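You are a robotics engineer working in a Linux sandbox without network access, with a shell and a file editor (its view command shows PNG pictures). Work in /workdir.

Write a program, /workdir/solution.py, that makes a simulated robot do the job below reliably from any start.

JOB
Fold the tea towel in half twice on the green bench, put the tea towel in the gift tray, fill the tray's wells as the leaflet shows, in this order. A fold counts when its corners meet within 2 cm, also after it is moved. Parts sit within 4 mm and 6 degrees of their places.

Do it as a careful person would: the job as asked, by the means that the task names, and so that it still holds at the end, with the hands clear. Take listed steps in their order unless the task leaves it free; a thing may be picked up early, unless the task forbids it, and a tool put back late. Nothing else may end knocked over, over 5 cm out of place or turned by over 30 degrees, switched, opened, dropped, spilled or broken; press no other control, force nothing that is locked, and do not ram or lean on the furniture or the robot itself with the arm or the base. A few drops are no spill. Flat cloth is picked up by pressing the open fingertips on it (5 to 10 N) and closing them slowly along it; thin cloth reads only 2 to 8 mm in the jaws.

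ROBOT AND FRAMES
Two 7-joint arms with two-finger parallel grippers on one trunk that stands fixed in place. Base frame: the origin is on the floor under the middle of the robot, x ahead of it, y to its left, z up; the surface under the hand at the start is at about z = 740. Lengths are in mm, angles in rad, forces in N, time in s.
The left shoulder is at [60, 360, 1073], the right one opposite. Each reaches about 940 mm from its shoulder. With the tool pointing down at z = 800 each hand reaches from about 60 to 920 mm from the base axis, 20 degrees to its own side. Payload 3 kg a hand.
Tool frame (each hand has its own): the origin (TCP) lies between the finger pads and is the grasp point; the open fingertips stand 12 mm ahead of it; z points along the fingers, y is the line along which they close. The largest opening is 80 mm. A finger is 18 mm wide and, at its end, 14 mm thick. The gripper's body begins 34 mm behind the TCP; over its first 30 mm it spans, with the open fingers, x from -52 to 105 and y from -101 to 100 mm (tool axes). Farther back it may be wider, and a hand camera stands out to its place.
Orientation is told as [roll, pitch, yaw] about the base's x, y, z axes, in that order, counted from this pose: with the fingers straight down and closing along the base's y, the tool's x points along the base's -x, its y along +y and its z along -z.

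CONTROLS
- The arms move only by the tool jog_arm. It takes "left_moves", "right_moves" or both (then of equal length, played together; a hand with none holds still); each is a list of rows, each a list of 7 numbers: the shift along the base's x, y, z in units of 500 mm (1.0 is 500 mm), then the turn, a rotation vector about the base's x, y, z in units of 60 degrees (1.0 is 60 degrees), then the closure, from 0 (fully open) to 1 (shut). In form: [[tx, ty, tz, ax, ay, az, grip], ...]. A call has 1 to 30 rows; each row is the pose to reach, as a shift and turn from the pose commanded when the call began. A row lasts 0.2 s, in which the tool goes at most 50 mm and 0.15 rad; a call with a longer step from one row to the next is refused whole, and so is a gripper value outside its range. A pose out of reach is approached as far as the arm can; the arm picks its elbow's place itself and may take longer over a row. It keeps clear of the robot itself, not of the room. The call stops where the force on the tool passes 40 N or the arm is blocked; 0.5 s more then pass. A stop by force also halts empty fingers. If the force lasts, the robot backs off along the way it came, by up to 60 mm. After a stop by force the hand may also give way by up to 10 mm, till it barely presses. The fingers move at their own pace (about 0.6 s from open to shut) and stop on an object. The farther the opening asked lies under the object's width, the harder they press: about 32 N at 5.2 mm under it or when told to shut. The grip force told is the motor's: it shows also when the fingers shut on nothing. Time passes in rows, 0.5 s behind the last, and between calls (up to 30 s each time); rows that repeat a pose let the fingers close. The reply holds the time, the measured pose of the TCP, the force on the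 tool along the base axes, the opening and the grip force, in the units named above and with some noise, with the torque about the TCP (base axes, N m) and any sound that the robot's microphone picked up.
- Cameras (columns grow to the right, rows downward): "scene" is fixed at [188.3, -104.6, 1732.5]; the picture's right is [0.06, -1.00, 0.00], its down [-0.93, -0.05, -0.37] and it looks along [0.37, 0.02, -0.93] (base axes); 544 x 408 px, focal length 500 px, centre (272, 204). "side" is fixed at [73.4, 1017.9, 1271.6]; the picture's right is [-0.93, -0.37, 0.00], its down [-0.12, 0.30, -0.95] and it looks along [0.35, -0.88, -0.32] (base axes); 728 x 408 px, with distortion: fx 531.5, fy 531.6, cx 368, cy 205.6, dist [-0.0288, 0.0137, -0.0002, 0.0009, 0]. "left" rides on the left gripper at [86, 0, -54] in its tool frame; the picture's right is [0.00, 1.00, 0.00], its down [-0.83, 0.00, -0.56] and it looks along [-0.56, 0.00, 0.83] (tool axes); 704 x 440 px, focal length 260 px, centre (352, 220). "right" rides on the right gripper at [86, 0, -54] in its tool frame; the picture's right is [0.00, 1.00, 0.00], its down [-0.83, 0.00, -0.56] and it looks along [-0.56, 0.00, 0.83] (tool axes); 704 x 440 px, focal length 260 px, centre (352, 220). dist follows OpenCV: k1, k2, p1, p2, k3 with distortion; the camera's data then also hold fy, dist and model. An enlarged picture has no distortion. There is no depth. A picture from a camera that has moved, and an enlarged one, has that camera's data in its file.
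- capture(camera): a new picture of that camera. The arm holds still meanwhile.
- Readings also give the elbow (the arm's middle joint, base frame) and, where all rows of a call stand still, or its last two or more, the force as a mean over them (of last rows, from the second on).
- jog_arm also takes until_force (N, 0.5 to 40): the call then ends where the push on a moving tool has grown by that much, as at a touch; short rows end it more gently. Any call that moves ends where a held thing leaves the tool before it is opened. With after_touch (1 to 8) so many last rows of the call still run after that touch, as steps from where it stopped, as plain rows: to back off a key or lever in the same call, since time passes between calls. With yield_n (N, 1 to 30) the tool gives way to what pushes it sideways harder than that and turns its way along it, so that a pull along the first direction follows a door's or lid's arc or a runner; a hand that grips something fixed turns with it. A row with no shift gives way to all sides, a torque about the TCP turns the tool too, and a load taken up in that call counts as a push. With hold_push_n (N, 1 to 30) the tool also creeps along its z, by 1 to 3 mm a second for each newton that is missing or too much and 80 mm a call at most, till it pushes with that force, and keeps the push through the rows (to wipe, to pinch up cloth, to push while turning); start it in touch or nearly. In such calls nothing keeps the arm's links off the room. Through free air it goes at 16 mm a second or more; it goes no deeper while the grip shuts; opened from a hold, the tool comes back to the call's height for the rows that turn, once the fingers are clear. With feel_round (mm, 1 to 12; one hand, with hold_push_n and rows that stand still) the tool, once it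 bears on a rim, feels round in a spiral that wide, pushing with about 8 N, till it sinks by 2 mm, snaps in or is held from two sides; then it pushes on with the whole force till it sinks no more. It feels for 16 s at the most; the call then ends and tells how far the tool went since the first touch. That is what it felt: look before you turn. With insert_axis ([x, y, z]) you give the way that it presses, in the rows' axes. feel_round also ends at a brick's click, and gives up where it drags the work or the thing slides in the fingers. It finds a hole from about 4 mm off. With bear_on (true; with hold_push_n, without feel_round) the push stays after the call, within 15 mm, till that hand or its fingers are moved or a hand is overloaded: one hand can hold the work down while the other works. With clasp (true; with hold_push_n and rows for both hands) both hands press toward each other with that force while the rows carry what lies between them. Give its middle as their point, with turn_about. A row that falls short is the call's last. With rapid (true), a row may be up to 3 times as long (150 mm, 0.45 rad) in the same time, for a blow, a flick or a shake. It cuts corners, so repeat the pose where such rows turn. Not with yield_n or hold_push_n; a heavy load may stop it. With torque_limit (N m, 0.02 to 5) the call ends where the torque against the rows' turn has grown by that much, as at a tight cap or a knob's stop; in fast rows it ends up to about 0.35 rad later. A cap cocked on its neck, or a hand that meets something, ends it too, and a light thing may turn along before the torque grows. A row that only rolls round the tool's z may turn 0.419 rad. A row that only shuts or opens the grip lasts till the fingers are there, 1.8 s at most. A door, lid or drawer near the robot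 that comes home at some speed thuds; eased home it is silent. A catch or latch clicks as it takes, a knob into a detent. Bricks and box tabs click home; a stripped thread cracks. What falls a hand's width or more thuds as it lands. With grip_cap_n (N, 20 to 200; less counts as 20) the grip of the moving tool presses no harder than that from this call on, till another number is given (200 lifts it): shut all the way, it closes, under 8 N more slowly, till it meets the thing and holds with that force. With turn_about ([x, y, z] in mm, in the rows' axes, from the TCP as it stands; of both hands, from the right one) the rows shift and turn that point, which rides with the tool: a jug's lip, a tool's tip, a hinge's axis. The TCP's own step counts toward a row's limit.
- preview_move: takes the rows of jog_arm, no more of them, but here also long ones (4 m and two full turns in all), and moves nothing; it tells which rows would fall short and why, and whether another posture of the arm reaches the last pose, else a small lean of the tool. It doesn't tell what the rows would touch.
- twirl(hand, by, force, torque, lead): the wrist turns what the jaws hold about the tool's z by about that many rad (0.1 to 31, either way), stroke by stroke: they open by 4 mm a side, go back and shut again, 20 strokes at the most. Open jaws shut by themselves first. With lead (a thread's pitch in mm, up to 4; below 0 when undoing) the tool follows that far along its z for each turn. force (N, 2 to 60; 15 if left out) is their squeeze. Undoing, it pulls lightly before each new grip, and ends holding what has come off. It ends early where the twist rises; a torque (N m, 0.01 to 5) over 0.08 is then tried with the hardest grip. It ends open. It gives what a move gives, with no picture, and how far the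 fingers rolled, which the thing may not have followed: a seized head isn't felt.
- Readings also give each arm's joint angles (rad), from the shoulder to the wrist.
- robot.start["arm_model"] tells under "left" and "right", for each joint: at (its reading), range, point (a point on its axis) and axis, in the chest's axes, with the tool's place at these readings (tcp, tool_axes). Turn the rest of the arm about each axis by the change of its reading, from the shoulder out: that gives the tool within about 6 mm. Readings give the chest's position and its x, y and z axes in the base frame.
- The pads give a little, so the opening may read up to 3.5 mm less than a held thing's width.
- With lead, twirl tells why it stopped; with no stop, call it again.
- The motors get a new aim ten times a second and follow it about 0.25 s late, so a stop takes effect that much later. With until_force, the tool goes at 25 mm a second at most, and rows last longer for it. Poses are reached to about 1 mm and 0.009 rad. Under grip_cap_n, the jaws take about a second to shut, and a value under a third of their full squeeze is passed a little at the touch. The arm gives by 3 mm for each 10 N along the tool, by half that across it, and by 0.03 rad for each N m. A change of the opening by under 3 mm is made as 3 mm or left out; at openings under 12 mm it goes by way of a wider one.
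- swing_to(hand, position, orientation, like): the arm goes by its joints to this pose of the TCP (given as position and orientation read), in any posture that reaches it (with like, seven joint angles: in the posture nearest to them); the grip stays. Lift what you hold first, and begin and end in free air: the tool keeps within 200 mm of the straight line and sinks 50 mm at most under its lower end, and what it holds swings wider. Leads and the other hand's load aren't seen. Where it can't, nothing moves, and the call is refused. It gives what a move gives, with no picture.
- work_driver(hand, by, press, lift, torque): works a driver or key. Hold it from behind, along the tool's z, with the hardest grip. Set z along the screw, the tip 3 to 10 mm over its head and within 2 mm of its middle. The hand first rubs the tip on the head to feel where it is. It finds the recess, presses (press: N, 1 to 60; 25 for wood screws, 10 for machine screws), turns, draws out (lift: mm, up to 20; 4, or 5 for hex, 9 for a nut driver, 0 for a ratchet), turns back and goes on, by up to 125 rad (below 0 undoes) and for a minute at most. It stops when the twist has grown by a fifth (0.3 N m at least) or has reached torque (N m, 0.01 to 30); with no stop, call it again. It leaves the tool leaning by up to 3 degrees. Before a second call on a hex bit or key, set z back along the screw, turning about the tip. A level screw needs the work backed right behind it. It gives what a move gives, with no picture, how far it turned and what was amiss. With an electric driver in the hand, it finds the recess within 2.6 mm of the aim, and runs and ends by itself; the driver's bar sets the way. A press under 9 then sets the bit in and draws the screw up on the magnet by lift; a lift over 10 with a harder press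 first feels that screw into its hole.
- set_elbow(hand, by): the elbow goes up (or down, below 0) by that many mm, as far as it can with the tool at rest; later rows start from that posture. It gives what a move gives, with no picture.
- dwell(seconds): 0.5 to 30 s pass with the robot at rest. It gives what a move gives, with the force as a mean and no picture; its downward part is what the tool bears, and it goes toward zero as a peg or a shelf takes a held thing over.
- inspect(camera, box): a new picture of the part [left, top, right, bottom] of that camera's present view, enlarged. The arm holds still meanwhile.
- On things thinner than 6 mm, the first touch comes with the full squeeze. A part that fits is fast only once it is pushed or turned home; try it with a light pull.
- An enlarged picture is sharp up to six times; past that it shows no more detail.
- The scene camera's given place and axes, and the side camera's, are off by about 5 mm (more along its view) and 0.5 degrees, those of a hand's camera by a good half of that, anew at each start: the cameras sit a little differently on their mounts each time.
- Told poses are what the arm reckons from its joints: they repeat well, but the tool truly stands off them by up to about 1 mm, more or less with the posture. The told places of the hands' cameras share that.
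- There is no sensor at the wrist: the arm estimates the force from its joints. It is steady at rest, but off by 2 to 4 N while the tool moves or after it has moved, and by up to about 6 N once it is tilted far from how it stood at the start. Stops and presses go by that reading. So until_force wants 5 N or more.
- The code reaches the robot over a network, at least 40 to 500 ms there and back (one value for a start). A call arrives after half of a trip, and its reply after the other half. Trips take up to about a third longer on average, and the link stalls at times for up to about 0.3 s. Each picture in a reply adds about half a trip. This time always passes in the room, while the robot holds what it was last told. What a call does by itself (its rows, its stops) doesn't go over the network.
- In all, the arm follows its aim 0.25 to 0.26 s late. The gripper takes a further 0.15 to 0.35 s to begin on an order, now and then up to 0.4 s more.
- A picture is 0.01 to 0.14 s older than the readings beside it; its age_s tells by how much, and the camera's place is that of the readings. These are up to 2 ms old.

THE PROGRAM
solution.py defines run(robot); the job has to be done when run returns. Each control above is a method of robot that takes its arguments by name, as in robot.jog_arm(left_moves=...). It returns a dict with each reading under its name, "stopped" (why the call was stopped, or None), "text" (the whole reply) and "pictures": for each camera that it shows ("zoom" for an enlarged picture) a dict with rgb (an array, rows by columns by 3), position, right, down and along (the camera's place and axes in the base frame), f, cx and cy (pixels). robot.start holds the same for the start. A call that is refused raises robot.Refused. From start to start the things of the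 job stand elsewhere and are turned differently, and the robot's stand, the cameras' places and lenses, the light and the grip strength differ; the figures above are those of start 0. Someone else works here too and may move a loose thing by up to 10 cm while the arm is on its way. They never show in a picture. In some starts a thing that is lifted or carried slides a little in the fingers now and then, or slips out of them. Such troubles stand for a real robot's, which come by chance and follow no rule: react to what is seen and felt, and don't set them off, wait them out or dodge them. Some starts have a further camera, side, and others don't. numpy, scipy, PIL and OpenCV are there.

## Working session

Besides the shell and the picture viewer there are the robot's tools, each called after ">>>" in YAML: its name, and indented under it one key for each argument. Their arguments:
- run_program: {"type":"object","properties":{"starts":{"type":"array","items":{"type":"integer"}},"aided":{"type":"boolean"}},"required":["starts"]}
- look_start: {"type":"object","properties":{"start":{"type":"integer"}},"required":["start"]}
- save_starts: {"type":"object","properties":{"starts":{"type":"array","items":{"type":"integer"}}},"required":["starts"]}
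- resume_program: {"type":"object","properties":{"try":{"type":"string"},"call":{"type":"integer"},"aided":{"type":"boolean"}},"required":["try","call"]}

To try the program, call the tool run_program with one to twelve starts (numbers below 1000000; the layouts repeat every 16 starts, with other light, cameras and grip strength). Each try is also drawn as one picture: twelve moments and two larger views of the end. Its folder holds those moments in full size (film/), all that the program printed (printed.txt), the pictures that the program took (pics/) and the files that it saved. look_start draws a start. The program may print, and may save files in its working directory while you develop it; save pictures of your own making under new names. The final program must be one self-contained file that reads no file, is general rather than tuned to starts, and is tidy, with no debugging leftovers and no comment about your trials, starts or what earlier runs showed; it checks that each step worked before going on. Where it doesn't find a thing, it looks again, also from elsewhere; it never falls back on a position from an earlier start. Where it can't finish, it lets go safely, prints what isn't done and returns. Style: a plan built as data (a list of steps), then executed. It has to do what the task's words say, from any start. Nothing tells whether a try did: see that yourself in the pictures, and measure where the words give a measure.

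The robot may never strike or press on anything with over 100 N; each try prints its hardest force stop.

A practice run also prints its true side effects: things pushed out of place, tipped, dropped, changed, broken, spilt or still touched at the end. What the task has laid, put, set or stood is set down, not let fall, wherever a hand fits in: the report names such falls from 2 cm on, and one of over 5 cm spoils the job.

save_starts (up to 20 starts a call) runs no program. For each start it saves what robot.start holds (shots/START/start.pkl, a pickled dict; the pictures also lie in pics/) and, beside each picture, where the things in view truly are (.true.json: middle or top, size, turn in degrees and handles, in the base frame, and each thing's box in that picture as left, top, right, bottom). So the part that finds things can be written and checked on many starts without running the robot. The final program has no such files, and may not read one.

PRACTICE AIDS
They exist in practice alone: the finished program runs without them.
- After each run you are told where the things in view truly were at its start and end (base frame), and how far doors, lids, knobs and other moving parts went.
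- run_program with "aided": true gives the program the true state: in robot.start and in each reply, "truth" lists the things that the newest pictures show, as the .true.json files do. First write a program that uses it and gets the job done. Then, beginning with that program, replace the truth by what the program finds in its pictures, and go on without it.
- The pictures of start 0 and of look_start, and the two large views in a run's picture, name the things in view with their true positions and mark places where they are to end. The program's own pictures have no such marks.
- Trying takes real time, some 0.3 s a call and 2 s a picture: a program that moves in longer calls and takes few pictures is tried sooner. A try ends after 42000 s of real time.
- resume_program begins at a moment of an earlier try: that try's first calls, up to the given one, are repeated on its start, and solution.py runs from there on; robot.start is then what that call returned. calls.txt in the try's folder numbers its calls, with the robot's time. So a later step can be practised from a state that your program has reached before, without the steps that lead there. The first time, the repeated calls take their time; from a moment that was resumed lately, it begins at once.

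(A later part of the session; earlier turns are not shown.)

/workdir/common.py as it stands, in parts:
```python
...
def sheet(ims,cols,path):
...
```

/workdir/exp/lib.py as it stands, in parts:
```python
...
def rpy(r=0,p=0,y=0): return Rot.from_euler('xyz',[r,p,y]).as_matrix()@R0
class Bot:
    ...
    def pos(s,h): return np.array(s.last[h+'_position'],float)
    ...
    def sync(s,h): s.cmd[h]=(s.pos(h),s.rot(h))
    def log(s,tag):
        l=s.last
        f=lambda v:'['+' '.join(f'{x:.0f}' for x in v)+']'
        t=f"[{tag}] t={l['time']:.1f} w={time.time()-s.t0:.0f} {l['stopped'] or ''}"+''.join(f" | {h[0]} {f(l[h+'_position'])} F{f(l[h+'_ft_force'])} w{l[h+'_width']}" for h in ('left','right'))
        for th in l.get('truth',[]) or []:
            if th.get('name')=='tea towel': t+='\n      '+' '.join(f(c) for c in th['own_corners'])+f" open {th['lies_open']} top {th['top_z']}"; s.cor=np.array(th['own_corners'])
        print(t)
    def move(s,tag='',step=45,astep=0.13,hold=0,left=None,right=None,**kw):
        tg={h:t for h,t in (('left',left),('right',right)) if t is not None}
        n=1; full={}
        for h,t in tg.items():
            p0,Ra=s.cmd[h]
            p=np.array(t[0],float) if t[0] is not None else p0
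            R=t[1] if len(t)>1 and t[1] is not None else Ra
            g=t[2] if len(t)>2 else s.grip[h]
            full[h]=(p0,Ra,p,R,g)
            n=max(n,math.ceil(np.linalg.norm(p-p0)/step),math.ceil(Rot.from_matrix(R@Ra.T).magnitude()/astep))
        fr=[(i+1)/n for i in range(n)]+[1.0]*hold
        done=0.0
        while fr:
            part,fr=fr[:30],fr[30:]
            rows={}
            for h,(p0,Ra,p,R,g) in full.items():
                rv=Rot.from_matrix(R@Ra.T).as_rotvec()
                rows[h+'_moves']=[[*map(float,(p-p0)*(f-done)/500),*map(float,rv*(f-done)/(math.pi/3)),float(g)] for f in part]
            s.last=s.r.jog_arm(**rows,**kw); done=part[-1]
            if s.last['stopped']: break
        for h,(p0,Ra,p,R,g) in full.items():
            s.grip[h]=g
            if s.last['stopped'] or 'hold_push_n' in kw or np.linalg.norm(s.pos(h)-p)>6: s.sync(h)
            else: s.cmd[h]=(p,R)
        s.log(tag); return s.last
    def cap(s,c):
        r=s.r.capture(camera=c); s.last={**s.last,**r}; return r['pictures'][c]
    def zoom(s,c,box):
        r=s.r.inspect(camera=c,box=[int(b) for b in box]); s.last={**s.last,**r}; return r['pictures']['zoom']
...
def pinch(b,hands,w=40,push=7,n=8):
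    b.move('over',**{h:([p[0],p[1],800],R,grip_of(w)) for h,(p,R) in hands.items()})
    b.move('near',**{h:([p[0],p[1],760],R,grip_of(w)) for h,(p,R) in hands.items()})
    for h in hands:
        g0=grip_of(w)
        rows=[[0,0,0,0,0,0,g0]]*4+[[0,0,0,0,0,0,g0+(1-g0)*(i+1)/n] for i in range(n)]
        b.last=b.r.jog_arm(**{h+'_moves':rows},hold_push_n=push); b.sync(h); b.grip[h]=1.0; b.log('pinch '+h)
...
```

>>> run_program:
  starts: [0,6]
  aided: true

```text
start 0: the program ran to its end; ended at 61 s after 33 calls; force stops 0; side effects: gt towel is still touched; picture: runs/004_start0/film.png
truly, at the start (base frame, mm): tea towel middle [498.0, 166.0, 758.0], its own corners [[425.0, 119.0, 741.0], [477.0, 52.0, 741.0], [505.0, 241.0, 741.0], [437.0, 270.0, 742.0]], 26% lying open; green bench top [695.0, -50.0, 740.0], turned 90.0 degrees; gift tray top [500.0, -293.0, 744.0], turned 90.0 degrees; copper cup middle [760.0, -293.0, 770.0], turned -135.0 degrees; copper cup middle [707.0, -95.0, 770.0], turned 84.0 degrees; tea tin middle [729.0, -210.0, 775.0], turned -135.0 degrees; pocket flask middle [740.0, -418.0, 820.0], turned -178.0 degrees; gift tray middle [500.0, -330.0, 757.0], turned -90.0 degrees
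truly, at the end (base frame, mm): tea towel middle [480.0, 373.0, 754.0], its own corners [[437.0, 345.0, 742.0], [481.0, 595.0, 848.0], [574.0, 226.0, 742.0], [485.0, 117.0, 742.0]], 64% lying open; green bench top [695.0, -50.0, 740.0], turned 90.0 degrees; gift tray top [500.0, -293.0, 744.0], turned 90.0 degrees; copper cup middle [760.0, -293.0, 770.0], turned -135.0 degrees; copper cup middle [707.0, -95.0, 770.0], turned 84.0 degrees; tea tin middle [729.0, -210.0, 775.0], turned -135.0 degrees; pocket flask middle [740.0, -418.0, 820.0], turned -178.0 degrees
1 741] [461 558 767] [415 557 741] open 0.3 top 804.0
[open] t=19.3 w=77  | l [480 558 790] F[-2 0 -0] w56.0 | r [476 -348 1076] F[1 -1 -0] w79.9
      [413 337 741] [430 241 741] [463 557 758] [413 563 741] open 0.31 top 795.0
[look] t=21.9 w=82  | l [429 330 1149] F[0 -1 -2] w56.0 | r [476 -348 1076] F[0 -1 -1] w79.9
      [413 337 741] [430 241 741] [463 559 757] [408 567 741] open 0.31 top 795.0
[over] t=24.2 w=84  | l [433 259 800] F[-1 1 0] w40.0 | r [475 -348 1076] F[0 -1 0] w79.9
      [413 337 741] [430 241 741] [463 559 757] [408 567 741] open 0.31 top 795.0
[near] t=25.0 w=85  | l [433 259 760] F[-0 -1 -0] w40.0 | r [475 -348 1076] F[-0 -1 -0] w79.9
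      [413 337 741] [430 241 741] [463 559 757] [408 567 741] open 0.31 top 795.0
[pinch left] t=28.4 w=96  | l [434 259 755] F[1 -1 2] w2.4 | r [475 -348 1076] F[0 -1 -0] w79.9
      [410 323 741] [436 258 746] [461 554 749] [393 577 741] open 0.31 top 793.0
[lift] t=30.4 w=105  | l [479 200 997] F[0 -0 -2] w2.4 | r [476 -348 1076] F[0 -1 0] w79.9
      [360 199 741] [481 199 989] [490 437 746] [436 495 741] open 0.32 top 1002.0
[lift] t=35.4 w=122  | l [449 150 1397] F[-0 -0 -2] w2.4 | r [450 -300 1050] F[2 -2 5] w79.9
      [451 141 1098] [451 149 1389] [462 151 978] [464 189 864] open 0.13 top 1402.0
[turn] t=38.9 w=134  | l [449 150 1397] F[0 -1 -1] w2.4 | r [450 -300 1050] F[2 -2 5] w79.9
      [444 142 1100] [450 148 1388] [456 141 977] [499 166 864] open 0.14 top 1402.0
[turn] t=42.4 w=144  | l [450 150 1397] F[-0 0 -1] w2.4 | r [450 -300 1050] F[2 -2 5] w79.9
      [440 147 1104] [449 148 1388] [447 139 977] [492 125 863] open 0.13 top 1402.0
[turn] t=45.6 w=155  | l [450 150 1396] F[0 0 -2] w2.2 | r [450 -300 1050] F[2 -2 5] w79.9
      [438 155 1106] [449 149 1388] [437 143 977] [456 98 863] open 0.14 top 1402.0
[turn] t=51.1 w=175  | l [449 150 1397] F[1 -0 -1] w2.4 | r [450 -300 1050] F[1 0 1] w79.9
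      [444 143 1098] [451 149 1389] [454 150 977] [471 193 864] open 0.14 top 1402.0
[touch] t=52.5 w=179  | l [479 60 1273] F[0 -1 -0] w2.4 | r [450 -299 1050] F[0 1 1] w79.9
      [476 28 975] [481 59 1265] [486 25 853] [497 88 741] open 0.13 top 1278.0
[lay] t=57.6 w=199  | l [479 596 857] F[1 -2 -0] w2.4 | r [450 -300 1050] F[1 1 1] w79.9
      [437 345 742] [481 596 848] [574 226 742] [485 117 742] open 0.64 top 862.0
[look] t=60.8 w=217  | l [479 596 857] F[1 -1 -1] w2.4 | r [400 100 1100] F[0 -0 1] w79.9
      [437 345 742] [481 595 849] [574 226 742] [485 117 742] open 0.64 top 862.0

start 6: the program ran to its end; ended at 59 s after 33 calls; force stops 0; side effects: none; picture: runs/004_start6/film.png
truly, at the start (base frame, mm): tea towel middle [489.0, 156.0, 758.0], its own corners [[401.0, 120.0, 741.0], [460.0, 44.0, 741.0], [519.0, 269.0, 741.0], [532.0, 320.0, 741.0]], 28% lying open; green bench top [695.0, -50.0, 740.0], turned 90.0 degrees; gift tray top [500.0, -293.0, 744.0], turned 90.0 degrees; copper cup middle [791.0, -47.0, 770.0], turned 67.0 degrees; copper cup middle [595.0, -81.0, 770.0], turned 21.0 degrees; tea tin middle [729.0, -365.0, 775.0], turned -179.0 degrees; pocket flask middle [743.0, -196.0, 820.0], turned 31.0 degrees; gift tray middle [500.0, -330.0, 757.0], turned -90.0 degrees
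truly, at the end (base frame, mm): tea towel middle [481.0, 449.0, 753.0], its own corners [[436.0, 301.0, 741.0], [494.0, 315.0, 741.0], [466.0, 463.0, 741.0], [502.0, 503.0, 758.0]], 33% lying open; green bench top [695.0, -50.0, 740.0], turned 90.0 degrees; gift tray top [500.0, -293.0, 744.0], turned 90.0 degrees; copper cup middle [791.0, -47.0, 770.0], turned 67.0 degrees; copper cup middle [595.0, -81.0, 770.0], turned 21.0 degrees; tea tin middle [729.0, -365.0, 775.0], turned -179.0 degrees; pocket flask middle [743.0, -196.0, 820.0], turned 31.0 degrees
w79.9
      [433 294 741] [493 302 741] [465 461 741] [501 505 758] open 0.31 top 816.0
[open] t=15.5 w=63  | l [480 560 790] F[-1 1 -1] w55.7 | r [522 -324 997] F[0 1 -0] w79.9
      [433 294 741] [493 302 741] [465 460 741] [501 504 758] open 0.33 top 803.0
[look] t=18.1 w=69  | l [430 330 1150] F[-0 0 -1] w55.7 | r [522 -324 997] F[0 1 0] w79.9
      [433 294 741] [493 302 741] [465 460 741] [501 503 758] open 0.33 top 802.0
[over] t=20.6 w=72  | l [491 320 801] F[-0 -1 1] w39.8 | r [522 -324 997] F[0 1 1] w79.9
      [433 294 741] [493 302 741] [465 460 741] [501 503 758] open 0.33 top 802.0
[near] t=21.4 w=75  | l [491 320 760] F[1 1 2] w39.6 | r [522 -324 997] F[1 1 0] w79.9
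      [435 293 741] [496 303 741] [465 460 741] [501 503 758] open 0.33 top 801.0
[pinch left] t=25.0 w=89  | l [492 319 756] F[1 -0 6] w0.0 | r [522 -324 997] F[1 1 0] w79.9
      [436 302 741] [496 322 740] [466 463 741] [502 504 758] open 0.32 top 798.0
[lift] t=27.1 w=95  | l [479 202 998] F[-0 1 0] w0.0 | r [522 -324 997] F[0 2 0] w79.9
      [436 301 741] [494 315 741] [466 463 741] [502 503 758] open 0.33 top 799.0
[lift] t=32.0 w=102  | l [449 151 1398] F[-0 0 -1] w0.0 | r [450 -300 1050] F[2 1 -2] w79.9
      [436 301 741] [494 315 741] [466 463 741] [502 503 758] open 0.33 top 799.0
[turn] t=35.5 w=108  | l [449 151 1398] F[-1 1 -0] w0.0 | r [450 -300 1050] F[2 0 -2] w79.9
      [436 301 741] [494 315 741] [466 463 741] [502 503 758] open 0.33 top 799.0
[turn] t=39.0 w=112  | l [449 151 1398] F[-0 0 -0] w0.0 | r [450 -300 1050] F[2 0 -2] w79.9
      [436 301 741] [494 315 741] [466 463 741] [502 503 758] open 0.33 top 799.0
[turn] t=42.2 w=118  | l [449 151 1398] F[-0 1 1] w0.0 | r [450 -300 1050] F[2 0 -2] w79.9
      [436 301 741] [494 315 741] [466 463 741] [502 503 758] open 0.33 top 799.0
[turn] t=47.7 w=125  | l [449 151 1398] F[-0 0 0] w0.0 | r [450 -300 1050] F[-1 1 0] w79.9
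      [436 301 741] [494 315 741] [466 463 741] [502 503 758] open 0.33 top 799.0
[touch] t=49.0 w=127  | l [479 60 1396] F[-0 2 1] w0.0 | r [450 -300 1050] F[-1 0 1] w79.9
      [436 301 741] [494 315 741] [466 463 741] [502 503 758] open 0.33 top 799.0
[lay] t=55.4 w=135  | l [480 720 858] F[-0 0 -0] w0.0 | r [450 -300 1050] F[-0 1 1] w79.9
      [436 301 741] [494 315 741] [466 463 741] [502 503 758] open 0.33 top 799.0
[look] t=58.6 w=139  | l [480 720 858] F[-0 0 1] w0.0 | r [400 100 1100] F[1 -1 1] w79.9
      [436 301 741] [494 315 741] [466 463 741] [502 503 758] open 0.33 top 799.0
```

```bash
cd /workdir; ls runs; cat runs/004_start0/printed.txt; ls runs/004_start0/pics | grep png
```

```text
002_start0
003_start0
004_start0
004_start6
[start] t=0.0 w=0  | l [518 113 1082] F[0 0 0] w79.9 | r [476 -348 1076] F[0 0 0] w79.9
      [425 119 741] [477 52 741] [505 241 741] [437 270 742] open 0.26 top 803.0
[above] t=2.0 w=1  | l [518 216 830] F[0 -1 -1] w56.0 | r [475 -348 1076] F[1 -0 -0] w79.9
      [425 119 741] [477 52 741] [505 241 741] [437 270 742] open 0.26 top 803.0
[down] t=3.4 w=6  | l [518 216 758] F[-1 0 4] w56.0 | r [475 -348 1076] F[1 -0 -0] w79.9
      [424 117 741] [477 53 741] [501 236 741] [434 270 741] open 0.27 top 806.0
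[close] t=8.9 w=28  | l [518 216 759] F[0 -1 6] w6.2 | r [475 -348 1076] F[1 -0 0] w79.9
      [424 117 741] [477 53 741] [504 222 740] [431 253 742] open 0.25 top 804.0
[lift] t=12.5 w=46  | l [480 150 1200] F[-1 -1 -2] w5.5 | r [476 -348 1076] F[1 -1 -0] w79.9
      [413 176 920] [456 102 852] [461 150 1177] [412 162 1128] open 0.1 top 1214.0
[touch] t=13.8 w=53  | l [479 150 1088] F[1 1 -1] w5.5 | r [475 -348 1076] F[1 -1 0] w79.9
      [413 179 808] [459 104 741] [461 150 1065] [410 162 1016] open 0.1 top 1102.0
[lay] t=17.7 w=72  | l [480 558 790] F[-1 -0 0] w5.5 | r [475 -349 1076] F[1 -1 -0] w79.9
      [413 337 741] [430 241 741] [461 558 767] [415 557 741] open 0.3 top 804.0
[open] t=19.3 w=77  | l [480 558 790] F[-2 0 -0] w56.0 | r [476 -348 1076] F[1 -1 -0] w79.9
      [413 337 741] [430 241 741] [463 557 758] [413 563 741] open 0.31 top 795.0
[look] t=21.9 w=82  | l [429 330 1149] F[0 -1 -2] w56.0 | r [476 -348 1076] F[0 -1 -1] w79.9
      [413 337 741] [430 241 741] [463 559 757] [408 567 741] open 0.31 top 795.0
[over] t=24.2 w=84  | l [433 259 800] F[-1 1 0] w40.0 | r [475 -348 1076] F[0 -1 0] w79.9
      [413 337 741] [430 241 741] [463 559 757] [408 567 741] open 0.31 top 795.0
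[near] t=25.0 w=85  | l [433 259 760] F[-0 -1 -0] w40.0 | r [475 -348 1076] F[-0 -1 -0] w79.9
      [413 337 741] [430 241 741] [463 559 757] [408 567 741] open 0.31 top 795.0
[pinch left] t=28.4 w=96  | l [434 259 755] F[1 -1 2] w2.4 | r [475 -348 1076] F[0 -1 -0] w79.9
      [410 323 741] [436 258 746] [461 554 749] [393 577 741] open 0.31 top 793.0
[lift] t=30.4 w=105  | l [479 200 997] F[0 -0 -2] w2.4 | r [476 -348 1076] F[0 -1 0] w79.9
      [360 199 741] [481 199 989] [490 437 746] [436 495 741] open 0.32 top 1002.0
[lift] t=35.4 w=122  | l [449 150 1397] F[-0 -0 -2] w2.4 | r [450 -300 1050] F[2 -2 5] w79.9
      [451 141 1098] [451 149 1389] [462 151 978] [464 189 864] open 0.13 top 1402.0
[turn] t=38.9 w=134  | l [449 150 1397] F[0 -1 -1] w2.4 | r [450 -300 1050] F[2 -2 5] w79.9
      [444 142 1100] [450 148 1388] [456 141 977] [499 166 864] open 0.14 top 1402.0
[turn] t=42.4 w=144  | l [450 150 1397] F[-0 0 -1] w2.4 | r [450 -300 1050] F[2 -2 5] w79.9
      [440 147 1104] [449 148 1388] [447 139 977] [492 125 863] open 0.13 top 1402.0
[turn] t=45.6 w=155  | l [450 150 1396] F[0 0 -2] w2.2 | r [450 -300 1050] F[2 -2 5] w79.9
      [438 155 1106] [449 149 1388] [437 143 977] [456 98 863] open 0.14 top 1402.0
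[turn] t=51.1 w=175  | l [449 150 1397] F[1 -0 -1] w2.4 | r [450 -300 1050] F[1 0 1] w79.9
      [444 143 1098] [451 149 1389] [454 150 977] [471 193 864] open 0.14 top 1402.0
[touch] t=52.5 w=179  | l [479 60 1273] F[0 -1 -0] w2.4 | r [450 -299 1050] F[0 1 1] w79.9
      [476 28 975] [481 59 1265] [486 25 853] [497 88 741] open 0.13 top 1278.0
[lay] t=57.6 w=199  | l [479 596 857] F[1 -2 -0] w2.4 | r [450 -300 1050] F[1 1 1] w79.9
      [437 345 742] [481 596 848] [574 226 742] [485 117 742] open 0.64 top 862.0
[look] t=60.8 w=217  | l [479 596 857] F[1 -1 -1] w2.4 | r [400 100 1100] F[0 -0 1] w79.9
      [437 345 742] [481 595 849] [574 226 742] [485 117 742] open 0.64 top 862.0
000_left.png
000_right.png
000_scene.png
000_side.png
006_side.png
012_left.png
013_side.png
018_left.png
022_side.png
024_right.png
025_left.png
027_right.png
030_right.png
032_right.png
039_right.png
040_side.png
041_scene.png
```

```bash
cd /workdir; python3 -c "
from common import *
r='runs/004_start0/pics/'
ims=[np.array(Image.open(r+n+'.png').convert('RGB'))[:,:704] for n in ['006_side','012_left','018_left','022_side','024_right','027_right','030_right','032_right','039_right']]
sheet(ims,3,'v/a.png')
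"
```

```text
(no output)
```

View /workdir/v/a.png

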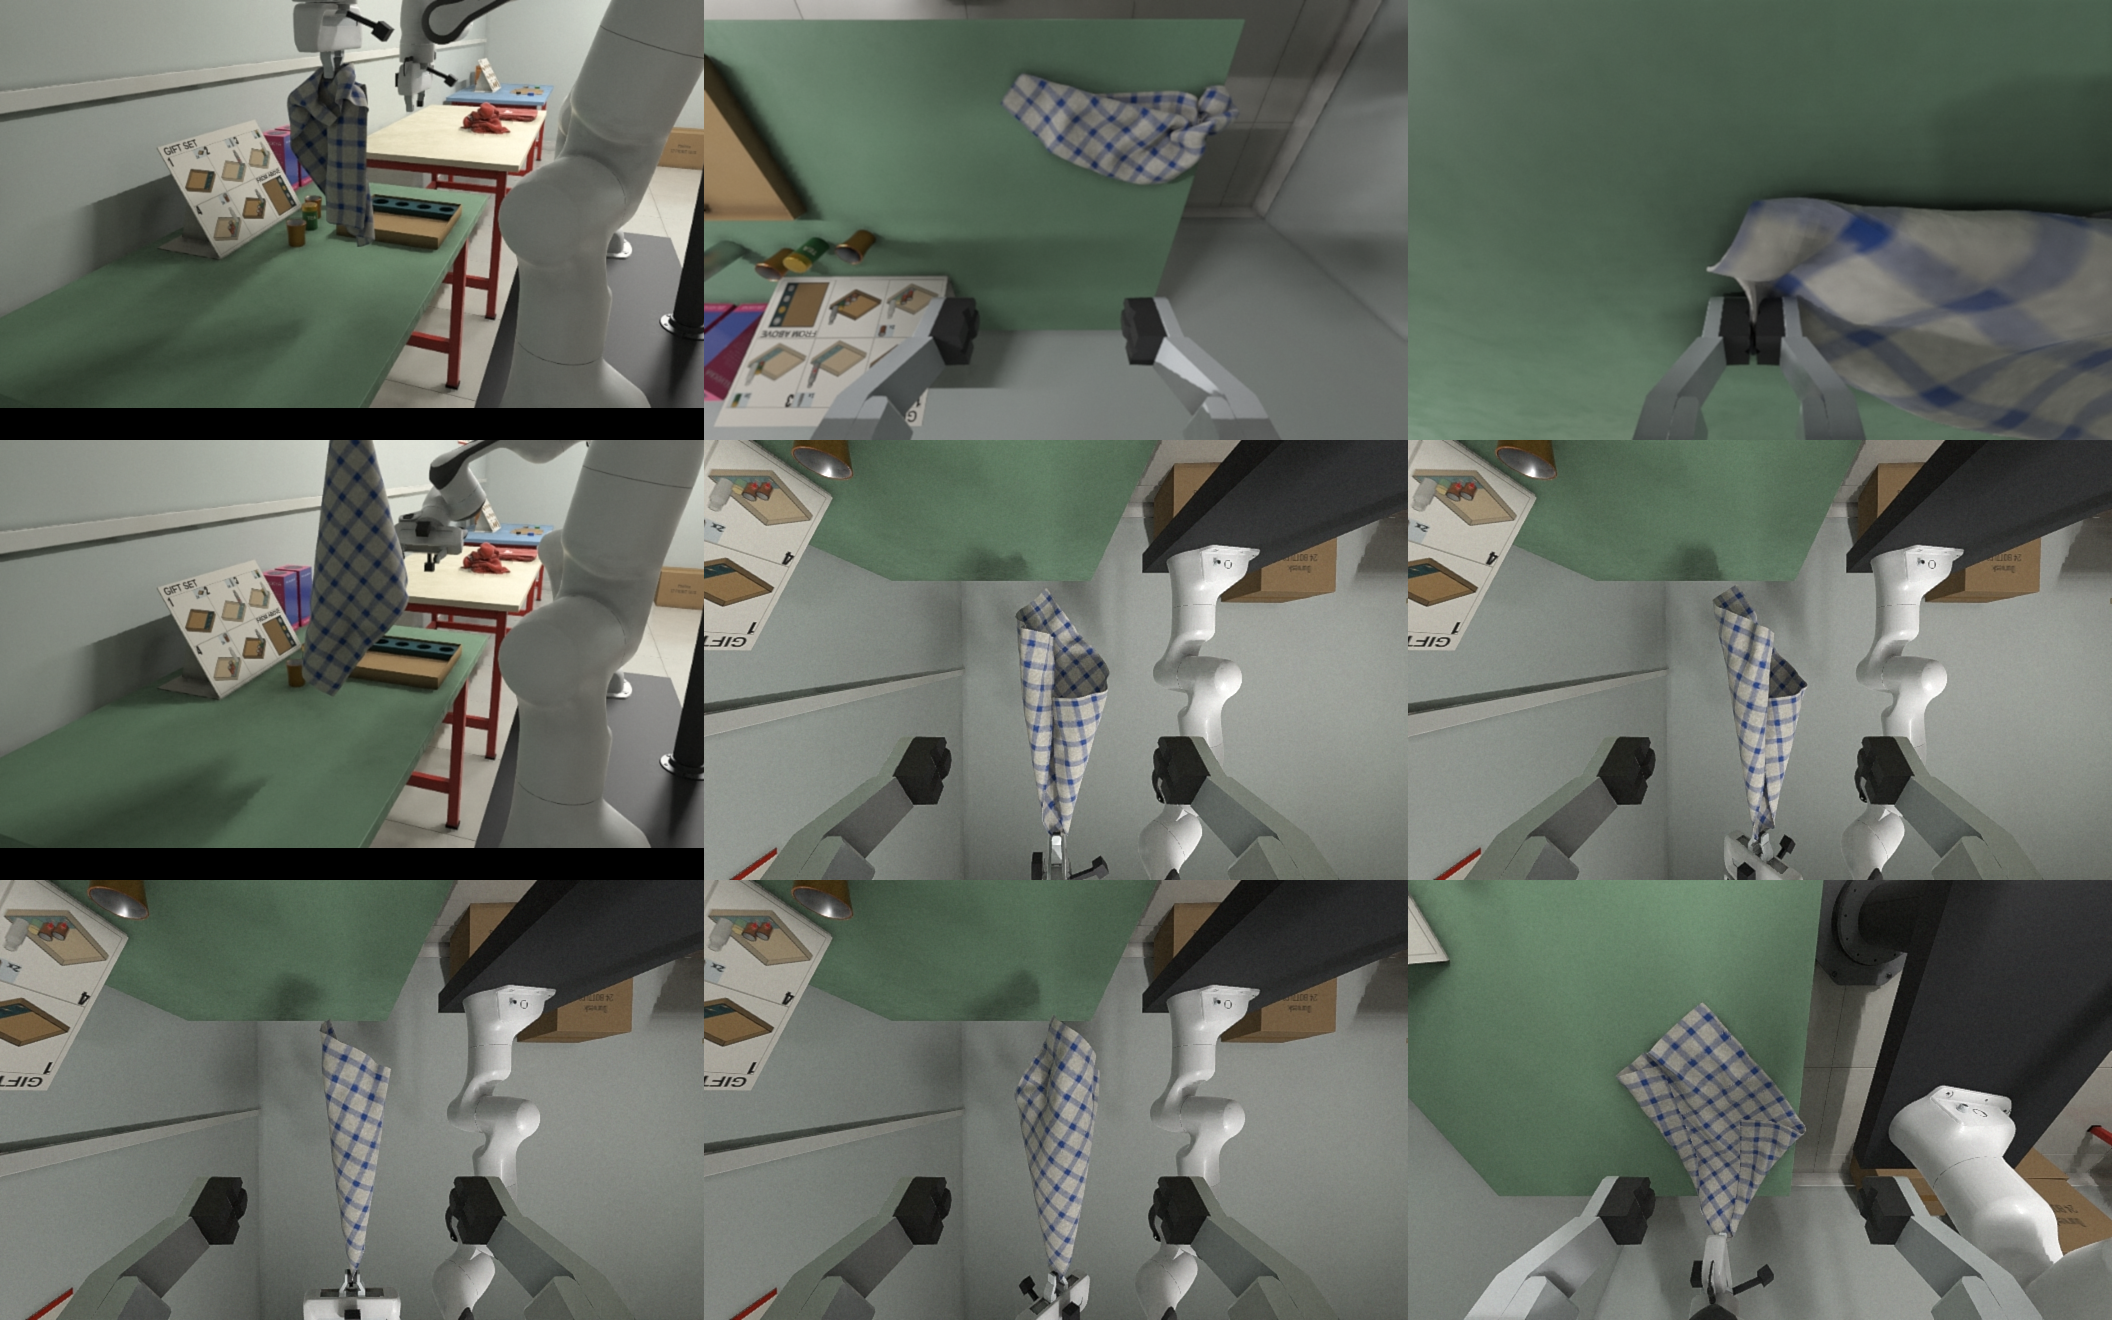

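```bash
cd /workdir; tail -5 runs/004_start0/calls.txt; cat > exp/e3.py <<'EOF'
def run(robot):
    b=Bot(robot); b.log('start')
    C=b.cor[3]
    pinch(b,{'right':(C[:2]+[0,22],rpy(0,0,0))},w=44)
    b.cap('right')
    b.move('lift',left=([400,560,1050],),right=([400,80,1050],),hold=4)
    b.move('stretch',left=([400,570,1050],),right=([400,65,1050],),hold=4)
    b.cap('side'); b.cap('scene')
    b.move('touch',left=([370,570,990],),right=([370,65,990],))
    b.move('lay',left=([660,570,780],),right=([660,65,780],),step=30)
    b.cap('side'); b.cap('scene')
    b.move('open',right=(None,None,0.5))
    b.move('up',right=([660,55,900],))
    b.move('look',right=([480,140,1100],rpy(0,0,math.pi/2)))
    b.cap('right')
    k=0 if b.cor[0,1]<b.cor[2,1] else 2
    P=b.cor[k]
    pinch(b,{'right':(P[:2]+[22,0],rpy(0,0,math.pi/2))},w=44)
    b.cap('right')
    L=420 if k==2 else 295
    b.move('lift',left=([600,130+L-20,1150],),right=([600,130,1150],rpy(0,0,math.pi/2)),hold=4)
    b.move('stretch',left=([620,130+L-10,1150],rpy(0,0,math.pi/2)),right=([620,130,1150],),hold=4)
    b.cap('side'); b.cap('scene')
    drop=1150-b.cor[:,2].min()
    b.move('touch',left=([700,130+L-10,740+drop],),right=([700,130,740+drop],))
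    b.move('lay',left=([370,130+L-10,760],),right=([370,130,760],),step=30)
    b.move('open',right=(None,None,0.6),left=(None,None,0.6))
    b.move('up',left=([370,130+L,860],),right=([370,120,860],))
    b.move('look',left=([400,330,1150],rpy()),right=([400,-250,1100],rpy()))
    b.cap('left'); b.cap('scene')
    b.zoom('left',[200,0,500,190])
EOF
cat exp/lib.py exp/e3.py > solution.py
```

```text
29 57.6 s jog_arm
30 60.8 s jog_arm
31 60.9 s capture
32 61.0 s capture
33 61.1 s capture
```

>>> resume_program:
  try: "004_start0"
  call: 30
  aided: true

```text
start 0: the program ran to its end; ended at 118 s after 32 calls; force stops 0; side effects: none; picture: runs/005_start0/film.png
truly, at the start (base frame, mm): tea towel middle [498.0, 166.0, 758.0], its own corners [[425.0, 119.0, 741.0], [477.0, 52.0, 741.0], [505.0, 241.0, 741.0], [437.0, 270.0, 742.0]], 26% lying open; green bench top [695.0, -50.0, 740.0], turned 90.0 degrees; gift tray top [500.0, -293.0, 744.0], turned 90.0 degrees; copper cup middle [760.0, -293.0, 770.0], turned -135.0 degrees; copper cup middle [707.0, -95.0, 770.0], turned 84.0 degrees; tea tin middle [729.0, -210.0, 775.0], turned -135.0 degrees; pocket flask middle [740.0, -418.0, 820.0], turned -178.0 degrees; gift tray middle [500.0, -330.0, 757.0], turned -90.0 degrees
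truly, at the end (base frame, mm): tea towel middle [574.0, 515.0, 752.0], its own corners [[608.0, 450.0, 745.0], [372.0, 547.0, 751.0], [572.0, 610.0, 740.0], [625.0, 367.0, 741.0]], 36% lying open; green bench top [695.0, -50.0, 740.0], turned 90.0 degrees; gift tray top [500.0, -293.0, 744.0], turned 90.0 degrees; copper cup middle [760.0, -293.0, 770.0], turned -135.0 degrees; copper cup middle [707.0, -95.0, 770.0], turned 84.0 degrees; tea tin middle [729.0, -210.0, 775.0], turned -135.0 degrees; pocket flask middle [740.0, -418.0, 820.0], turned -178.0 degrees; gift tray middle [500.0, -330.0, 757.0], turned -90.0 degrees
] F[1 -0 2] w2.4
      [285 393 750] [373 569 981] [408 227 753] [371 64 974] open 0.35 top 994.0
[lay] t=84.3 w=104  | l [661 570 780] F[0 -1 0] w2.4 | r [659 64 777] F[0 2 1] w2.4
      [408 396 745] [663 569 772] [513 220 745] [660 64 765] open 0.6 top 785.0
[open] t=86.1 w=113  | l [660 570 780] F[0 0 -1] w2.4 | r [660 64 776] F[1 0 1] w40.5
      [409 406 745] [662 569 771] [509 234 748] [686 75 741] open 0.59 top 785.0
[up] t=87.3 w=118  | l [660 570 780] F[0 0 -0] w2.4 | r [659 53 896] F[2 0 -0] w40.5
      [409 406 745] [663 569 771] [509 234 748] [686 75 741] open 0.59 top 785.0
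[look] t=90.5 w=134  | l [661 570 780] F[0 -0 -1] w2.4 | r [480 138 1096] F[1 -1 1] w40.5
      [409 406 745] [663 569 771] [509 234 748] [686 75 741] open 0.59 top 785.0
[over] t=92.7 w=144  | l [660 570 780] F[-0 -0 -0] w2.4 | r [531 233 797] F[-0 -1 2] w44.4
      [409 406 745] [663 569 771] [509 234 748] [686 75 741] open 0.59 top 785.0
[near] t=93.7 w=148  | l [660 570 780] F[0 0 -1] w2.4 | r [530 233 756] F[-0 -0 1] w44.4
      [409 406 745] [663 569 771] [510 235 744] [686 75 741] open 0.59 top 785.0
[pinch right] t=99.2 w=179  | l [660 570 780] F[0 0 -1] w2.4 | r [531 234 753] F[1 -0 7] w0.0
      [405 411 746] [663 569 771] [501 244 741] [676 73 741] open 0.59 top 785.0
[lift] t=102.7 w=193  | l [600 530 1150] F[0 0 -1] w2.4 | r [600 128 1146] F[1 -0 1] w0.0
      [561 522 850] [603 529 1141] [538 567 744] [620 335 741] open 0.16 top 1155.0
[stretch] t=106.7 w=207  | l [621 541 1150] F[1 1 -2] w2.4 | r [619 129 1146] F[1 -0 1] w0.0
      [616 517 847] [621 544 1141] [534 578 741] [626 351 741] open 0.17 top 1155.0
[touch] t=108.1 w=212  | l [660 540 1149] F[-1 -1 -1] w2.4 | r [628 128 1145] F[1 -1 1] w0.0
      [648 516 847] [661 543 1141] [576 606 742] [622 364 741] open 0.16 top 1154.0
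[lay] t=112.4 w=229  | l [370 540 760] F[0 -0 -1] w2.4 | r [370 130 761] F[1 -1 1] w0.0
      [607 452 745] [371 543 752] [572 610 740] [625 367 741] open 0.35 top 787.0
[open] t=113.6 w=232  | l [370 540 760] F[0 -1 -1] w32.3 | r [370 130 760] F[1 -1 0] w32.1
      [608 450 745] [373 547 751] [572 610 740] [625 367 741] open 0.36 top 788.0
[up] t=114.7 w=234  | l [370 550 860] F[0 -0 -0] w32.3 | r [370 119 860] F[1 -0 -0] w32.1
      [608 450 745] [372 547 751] [572 610 740] [625 367 741] open 0.36 top 788.0
[look] t=117.9 w=236  | l [401 330 1151] F[1 1 -1] w32.3 | r [400 -251 1100] F[0 0 1] w32.1
      [608 450 745] [372 547 751] [572 610 740] [625 367 741] open 0.36 top 788.0
```

```bash
cd /workdir; head -16 runs/005_start0/printed.txt; ls runs/005_start0/pics | grep png | tr '\n' ' '; cat > sh.py <<'EOF'
import sys
from common import *
r=sys.argv[1]; cols=int(sys.argv[2]); sc=float(sys.argv[3]); names=sys.argv[4:]
fs=sorted(glob.glob(f'runs/{r}/pics/*.png'))
if names: fs=[f for f in fs if any(f.split('/')[-1].startswith(n) or n in f.split('/')[-1][3:] for n in names)]
ims=[]
for f in fs:
    im=cv2.resize(np.array(Image.open(f).convert('RGB'))[:,:704],None,fx=sc,fy=sc,interpolation=cv2.INTER_AREA)
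    cv2.putText(im,f.split('/')[-1][:-4],(3,14),0,0.5,(255,255,0)); ims.append(im)
sheet(ims,cols,'v/a.png')
EOF
python3 sh.py 005_start0 3 0.8
```

```text
[start] t=60.8 w=0  | l [479 596 857] F[1 -1 -1] w2.4 | r [400 100 1100] F[0 -0 1] w79.9
      [437 345 742] [481 595 849] [574 226 742] [485 117 742] open 0.64 top 862.0
[over] t=64.0 w=12  | l [479 596 857] F[1 -1 -1] w2.4 | r [485 139 800] F[0 -0 1] w44.0
      [437 345 742] [481 595 849] [574 226 742] [485 117 742] open 0.64 top 862.0
[near] t=64.9 w=16  | l [479 596 857] F[1 -0 -1] w2.4 | r [486 138 760] F[0 -1 -0] w44.0
      [437 345 742] [481 595 848] [574 226 742] [485 117 742] open 0.64 top 862.0
[pinch right] t=75.5 w=62  | l [479 596 857] F[1 -0 -1] w2.4 | r [486 140 753] F[1 -0 8] w3.4
      [438 337 742] [481 595 848] [592 225 742] [487 140 741] open 0.66 top 862.0
[lift] t=78.6 w=77  | l [400 560 1049] F[1 -1 -0] w2.4 | r [399 79 1046] F[-0 1 1] w2.4
      [333 403 793] [403 560 1041] [484 225 806] [400 79 1034] open 0.33 top 1055.0
[stretch] t=80.2 w=84  | l [400 570 1049] F[1 -2 -1] w2.4 | r [400 64 1046] F[0 2 1] w2.4
      [326 393 807] [403 569 1041] [483 228 818] [401 64 1034] open 0.38 top 1055.0
[touch] t=81.3 w=90  | l [370 570 989] F[1 -2 -1] w2.4 | r [370 64 986] F[1 -0 2] w2.4
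      [285 393 750] [373 569 981] [408 227 753] [371 64 974] open 0.35 top 994.0
[lay] t=84.3 w=104  | l [661 570 780] F[0 -1 0] w2.4 | r [659 64 777] F[0 2 1] w2.4
      [408 396 745] [663 569 772] [513 220 745] [660 64 765] open 0.6 top 785.0
045_right.png 048_side.png 049_scene.png 052_side.png 053_scene.png 058_right.png 063_right.png 067_side.png 068_scene.png 075_left.png 076_scene.png 077_zoom.png 
```

View /workdir/v/a.png

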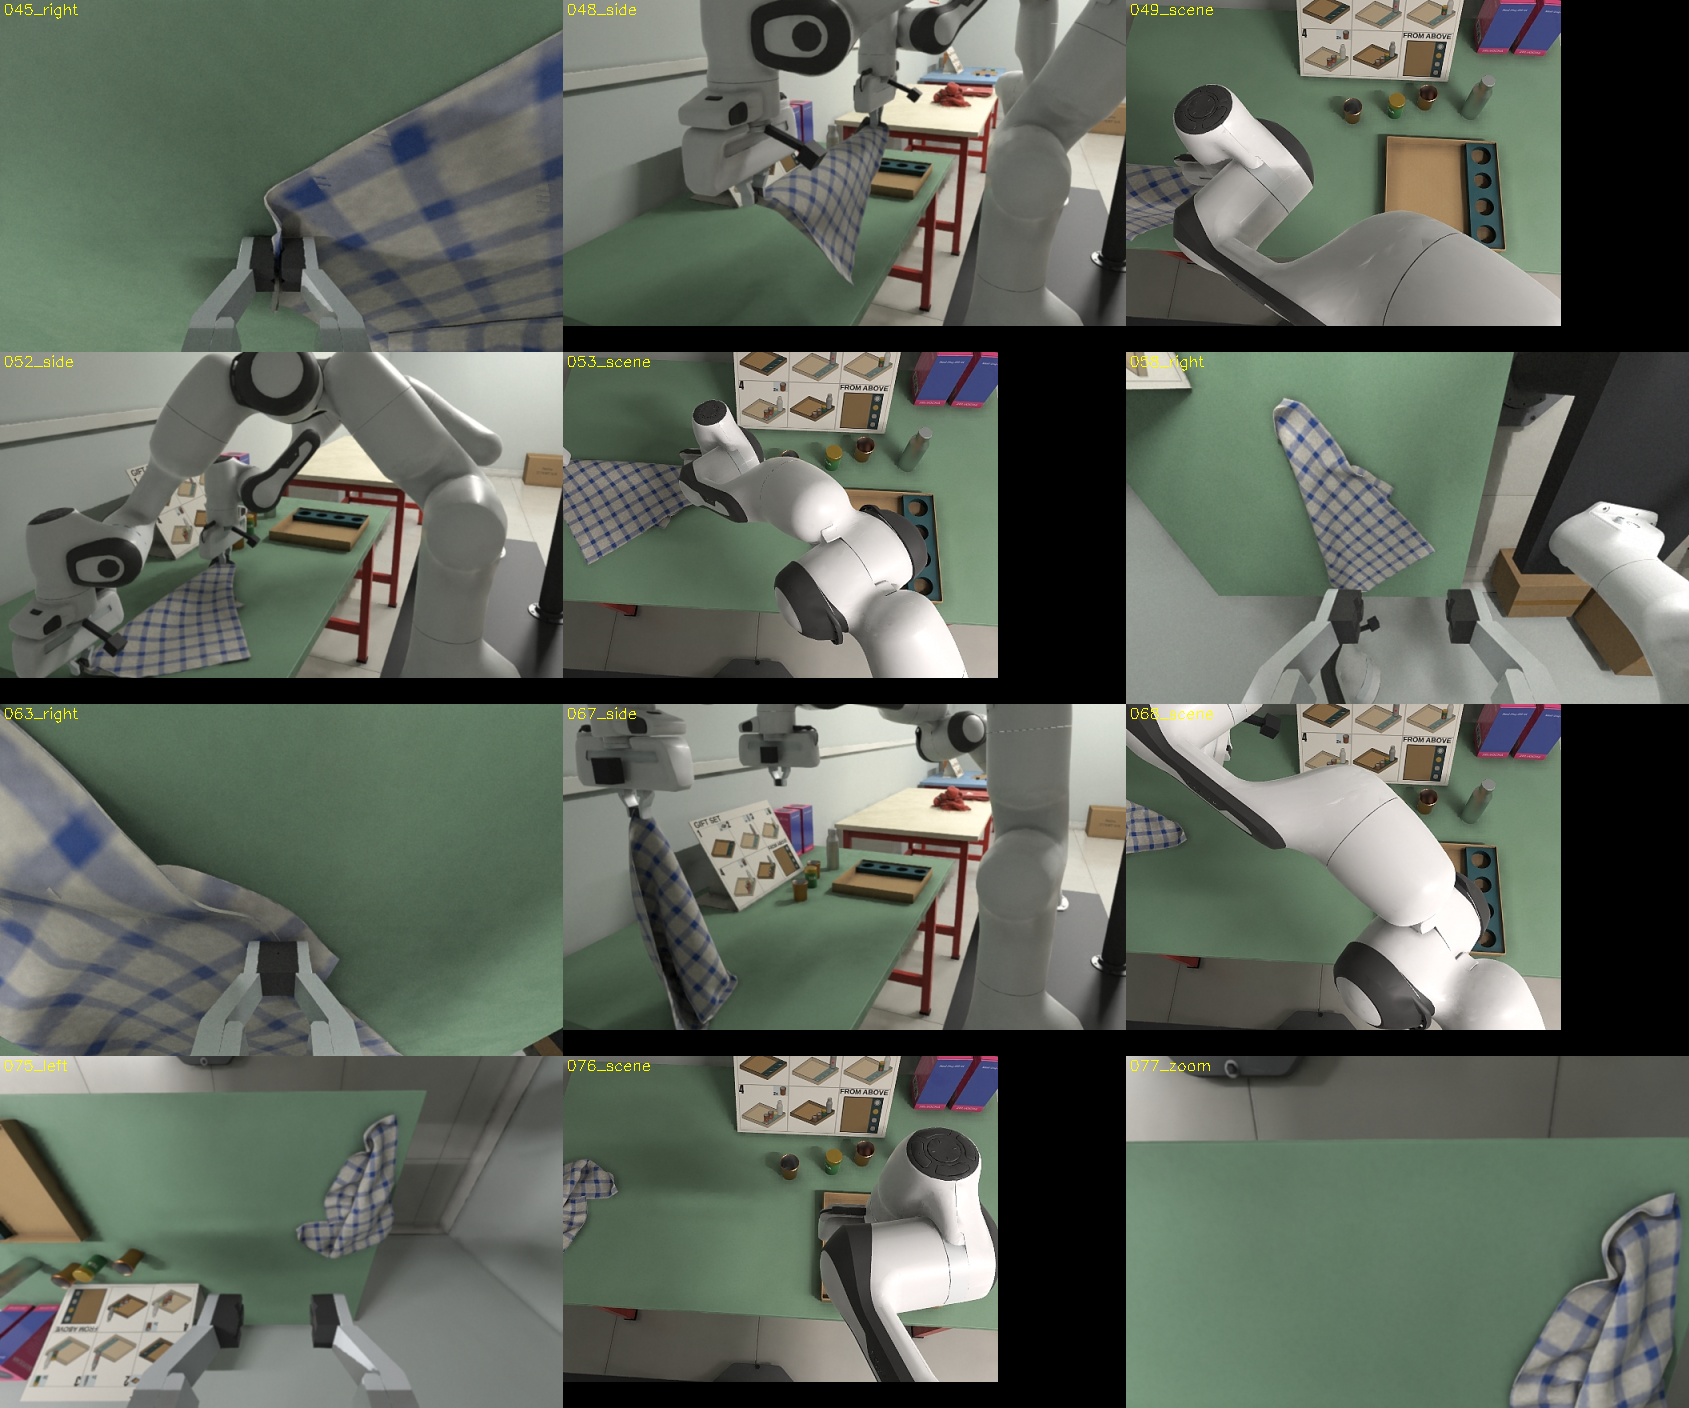

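```bash
cd /workdir; cat runs/005_start0/calls.txt | sed -n 28,50p | tr '\n' ';'; python3 - <<'EOF'
s=open('exp/lib.py').read()
s=s.replace("np.linalg.norm(s.pos(h)-p)>6: s.sync(h)","(np.linalg.norm(s.pos(h)-p)>2.5 and p[2]>775): s.sync(h)")
s=s.replace("tg={h:t for h,t in (('left',left),('right',right)) if t is not None}","tg={h:t for h,t in (('left',left),('right',right)) if t is not None}")
s+='''
def ori(close_dir,tilt=0.0):
    return rpy(0,-tilt,close_dir-math.pi/2)
'''
open('exp/lib.py','w').write(s)
EOF
cat > exp/e4.py <<'EOF'
def run(robot):
    b=Bot(robot); b.log('start')
    P=b.cor[0]; a=math.radians(-8.5); d=np.array([math.cos(a),math.sin(a)])
    pinch(b,{'right':(P[:2]+d*20,rpy(0,-0.55,a+math.pi/2))},w=50,n=4)
    b.cap('right')
    b.move('lift',left=([620,500,900],),right=([400,330,900],))
    b.move('lift',left=([700,420,1200],rpy(0,-0.4,0)),right=([700,140,1200],rpy(0,-0.55,0.6)),hold=4)
    b.cap('side')
    drop=1200-b.cor[:,2].min()
    b.move('touch',left=([770,420,740+drop],),right=([740,140,740+drop],))
    b.move('lay',left=([350,420,765],rpy()),right=([350,140,765],rpy(0,0,0.6)),step=30)
    b.cap('left'); b.cap('right')
    b.move('open',right=(None,None,0.6),left=(None,None,0.6))
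    b.move('up',left=([350,420,860],),right=([350,140,860],))
    b.move('look',left=([450,280,1150],rpy()),right=([400,-250,1100],rpy()))
    b.cap('left'); b.cap('scene')
    b.zoom('left',[200,0,500,190])
EOF
cat exp/lib.py exp/e4.py > solution.py
```

```text
28 52.5 s jog_arm;29 57.6 s jog_arm;30 60.8 s jog_arm;31 64.0 s jog_arm;32 64.9 s jog_arm;33 75.5 s jog_arm;34 75.6 s capture;35 78.6 s jog_arm;36 80.2 s jog_arm;37 80.2 s capture;38 80.3 s capture;39 81.3 s jog_arm;40 84.3 s jog_arm;41 84.4 s capture;42 84.5 s capture;43 86.1 s jog_arm;44 87.3 s jog_arm;45 90.5 s jog_arm;46 90.5 s capture;47 92.7 s jog_arm;48 93.7 s jog_arm;49 99.2 s jog_arm;50 99.3 s capture;
```

>>> resume_program:
  try: "005_start0"
  call: 45
  aided: true

```text
start 0: the program ran to its end; ended at 115 s after 17 calls; force stops 0; side effects: none; picture: runs/006_start0/film.png
truly, at the start (base frame, mm): tea towel middle [498.0, 166.0, 758.0], its own corners [[425.0, 119.0, 741.0], [477.0, 52.0, 741.0], [505.0, 241.0, 741.0], [437.0, 270.0, 742.0]], 26% lying open; green bench top [695.0, -50.0, 740.0], turned 90.0 degrees; gift tray top [500.0, -293.0, 744.0], turned 90.0 degrees; copper cup middle [760.0, -293.0, 770.0], turned -135.0 degrees; copper cup middle [707.0, -95.0, 770.0], turned 84.0 degrees; tea tin middle [729.0, -210.0, 775.0], turned -135.0 degrees; pocket flask middle [740.0, -418.0, 820.0], turned -178.0 degrees; gift tray middle [500.0, -330.0, 757.0], turned -90.0 degrees
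truly, at the end (base frame, mm): tea towel middle [543.0, 299.0, 741.0], its own corners [[325.0, 134.0, 749.0], [340.0, 436.0, 760.0], [764.0, 463.0, 741.0], [745.0, 173.0, 741.0]], 99% lying open; green bench top [695.0, -50.0, 740.0], turned 90.0 degrees; gift tray top [500.0, -293.0, 744.0], turned 90.0 degrees; copper cup middle [760.0, -293.0, 770.0], turned -135.0 degrees; copper cup middle [707.0, -95.0, 770.0], turned 84.0 degrees; tea tin middle [729.0, -210.0, 775.0], turned -135.0 degrees; pocket flask middle [740.0, -418.0, 820.0], turned -178.0 degrees; gift tray middle [500.0, -330.0, 757.0], turned -90.0 degrees
[start] t=90.5 w=0  | l [660 570 780] F[0 -0 -1] w2.4 | r [480 138 1096] F[1 -1 1] w40.5
      [409 406 745] [663 569 771] [509 234 748] [686 75 741] open 0.59 top 785.0
[over] t=93.0 w=9  | l [660 570 780] F[0 -0 -1] w2.4 | r [428 403 801] F[1 -2 4] w50.4
      [409 406 745] [663 569 771] [509 234 748] [686 75 741] open 0.59 top 785.0
[near] t=93.9 w=12  | l [660 570 780] F[-0 -0 -1] w2.4 | r [428 404 760] F[2 -1 4] w50.4
      [409 406 745] [663 569 771] [509 234 748] [686 75 741] open 0.59 top 785.0
[pinch right] t=96.8 w=23  | l [660 570 780] F[-0 -0 -1] w2.4 | r [429 406 756] F[2 -1 6] w1.7
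      [429 405 744] [663 569 771] [509 234 748] [686 75 741] open 0.59 top 785.0
[lift] t=98.5 w=30  | l [620 500 900] F[-0 -1 -1] w2.4 | r [399 330 898] F[1 -1 4] w1.7
      [399 328 886] [623 499 891] [500 229 749] [688 76 741] open 0.52 top 905.0
[lift] t=102.1 w=43  | l [700 420 1200] F[-1 0 -2] w2.4 | r [700 140 1198] F[1 -0 4] w1.0
      [697 139 1186] [706 419 1193] [717 471 787] [684 166 751] open 0.11 top 1207.0
[touch] t=103.2 w=47  | l [770 419 1190] F[0 0 -2] w2.4 | r [739 140 1189] F[1 0 4] w1.0
      [737 139 1177] [776 418 1183] [837 458 776] [722 185 741] open 0.14 top 1196.0
[lay] t=107.8 w=64  | l [350 420 765] F[-0 -3 -0] w2.4 | r [349 141 763] F[1 1 2] w1.0
      [341 136 754] [352 419 757] [764 463 741] [745 173 741] open 0.95 top 770.0
[open] t=109.2 w=70  | l [350 420 765] F[-0 -1 -0] w32.3 | r [349 140 764] F[1 -1 1] w31.9
      [342 144 759] [345 419 760] [764 463 741] [745 173 741] open 0.97 top 769.0
[up] t=110.7 w=74  | l [350 420 860] F[1 1 -1] w32.3 | r [350 140 859] F[1 0 1] w32.1
      [325 134 749] [340 437 760] [764 463 741] [745 173 741] open 0.99 top 760.0
[look] t=114.2 w=76  | l [450 281 1151] F[-1 -1 0] w32.3 | r [400 -249 1099] F[1 -0 0] w32.1
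      [325 134 749] [340 436 760] [764 463 741] [745 173 741] open 0.99 top 760.0
```

```bash
cd /workdir; python3 sh.py 006_start0 3 0.8; tail -12 runs/006_start0/calls.txt| tr '\n' ';'
```

```text
51 102.1 s jog_arm;52 102.1 s capture;53 103.2 s jog_arm;54 107.8 s jog_arm;55 107.9 s capture;56 108.0 s capture;57 109.2 s jog_arm;58 110.7 s jog_arm;59 114.2 s jog_arm;60 114.3 s capture;61 114.4 s capture;62 114.5 s inspect;
```

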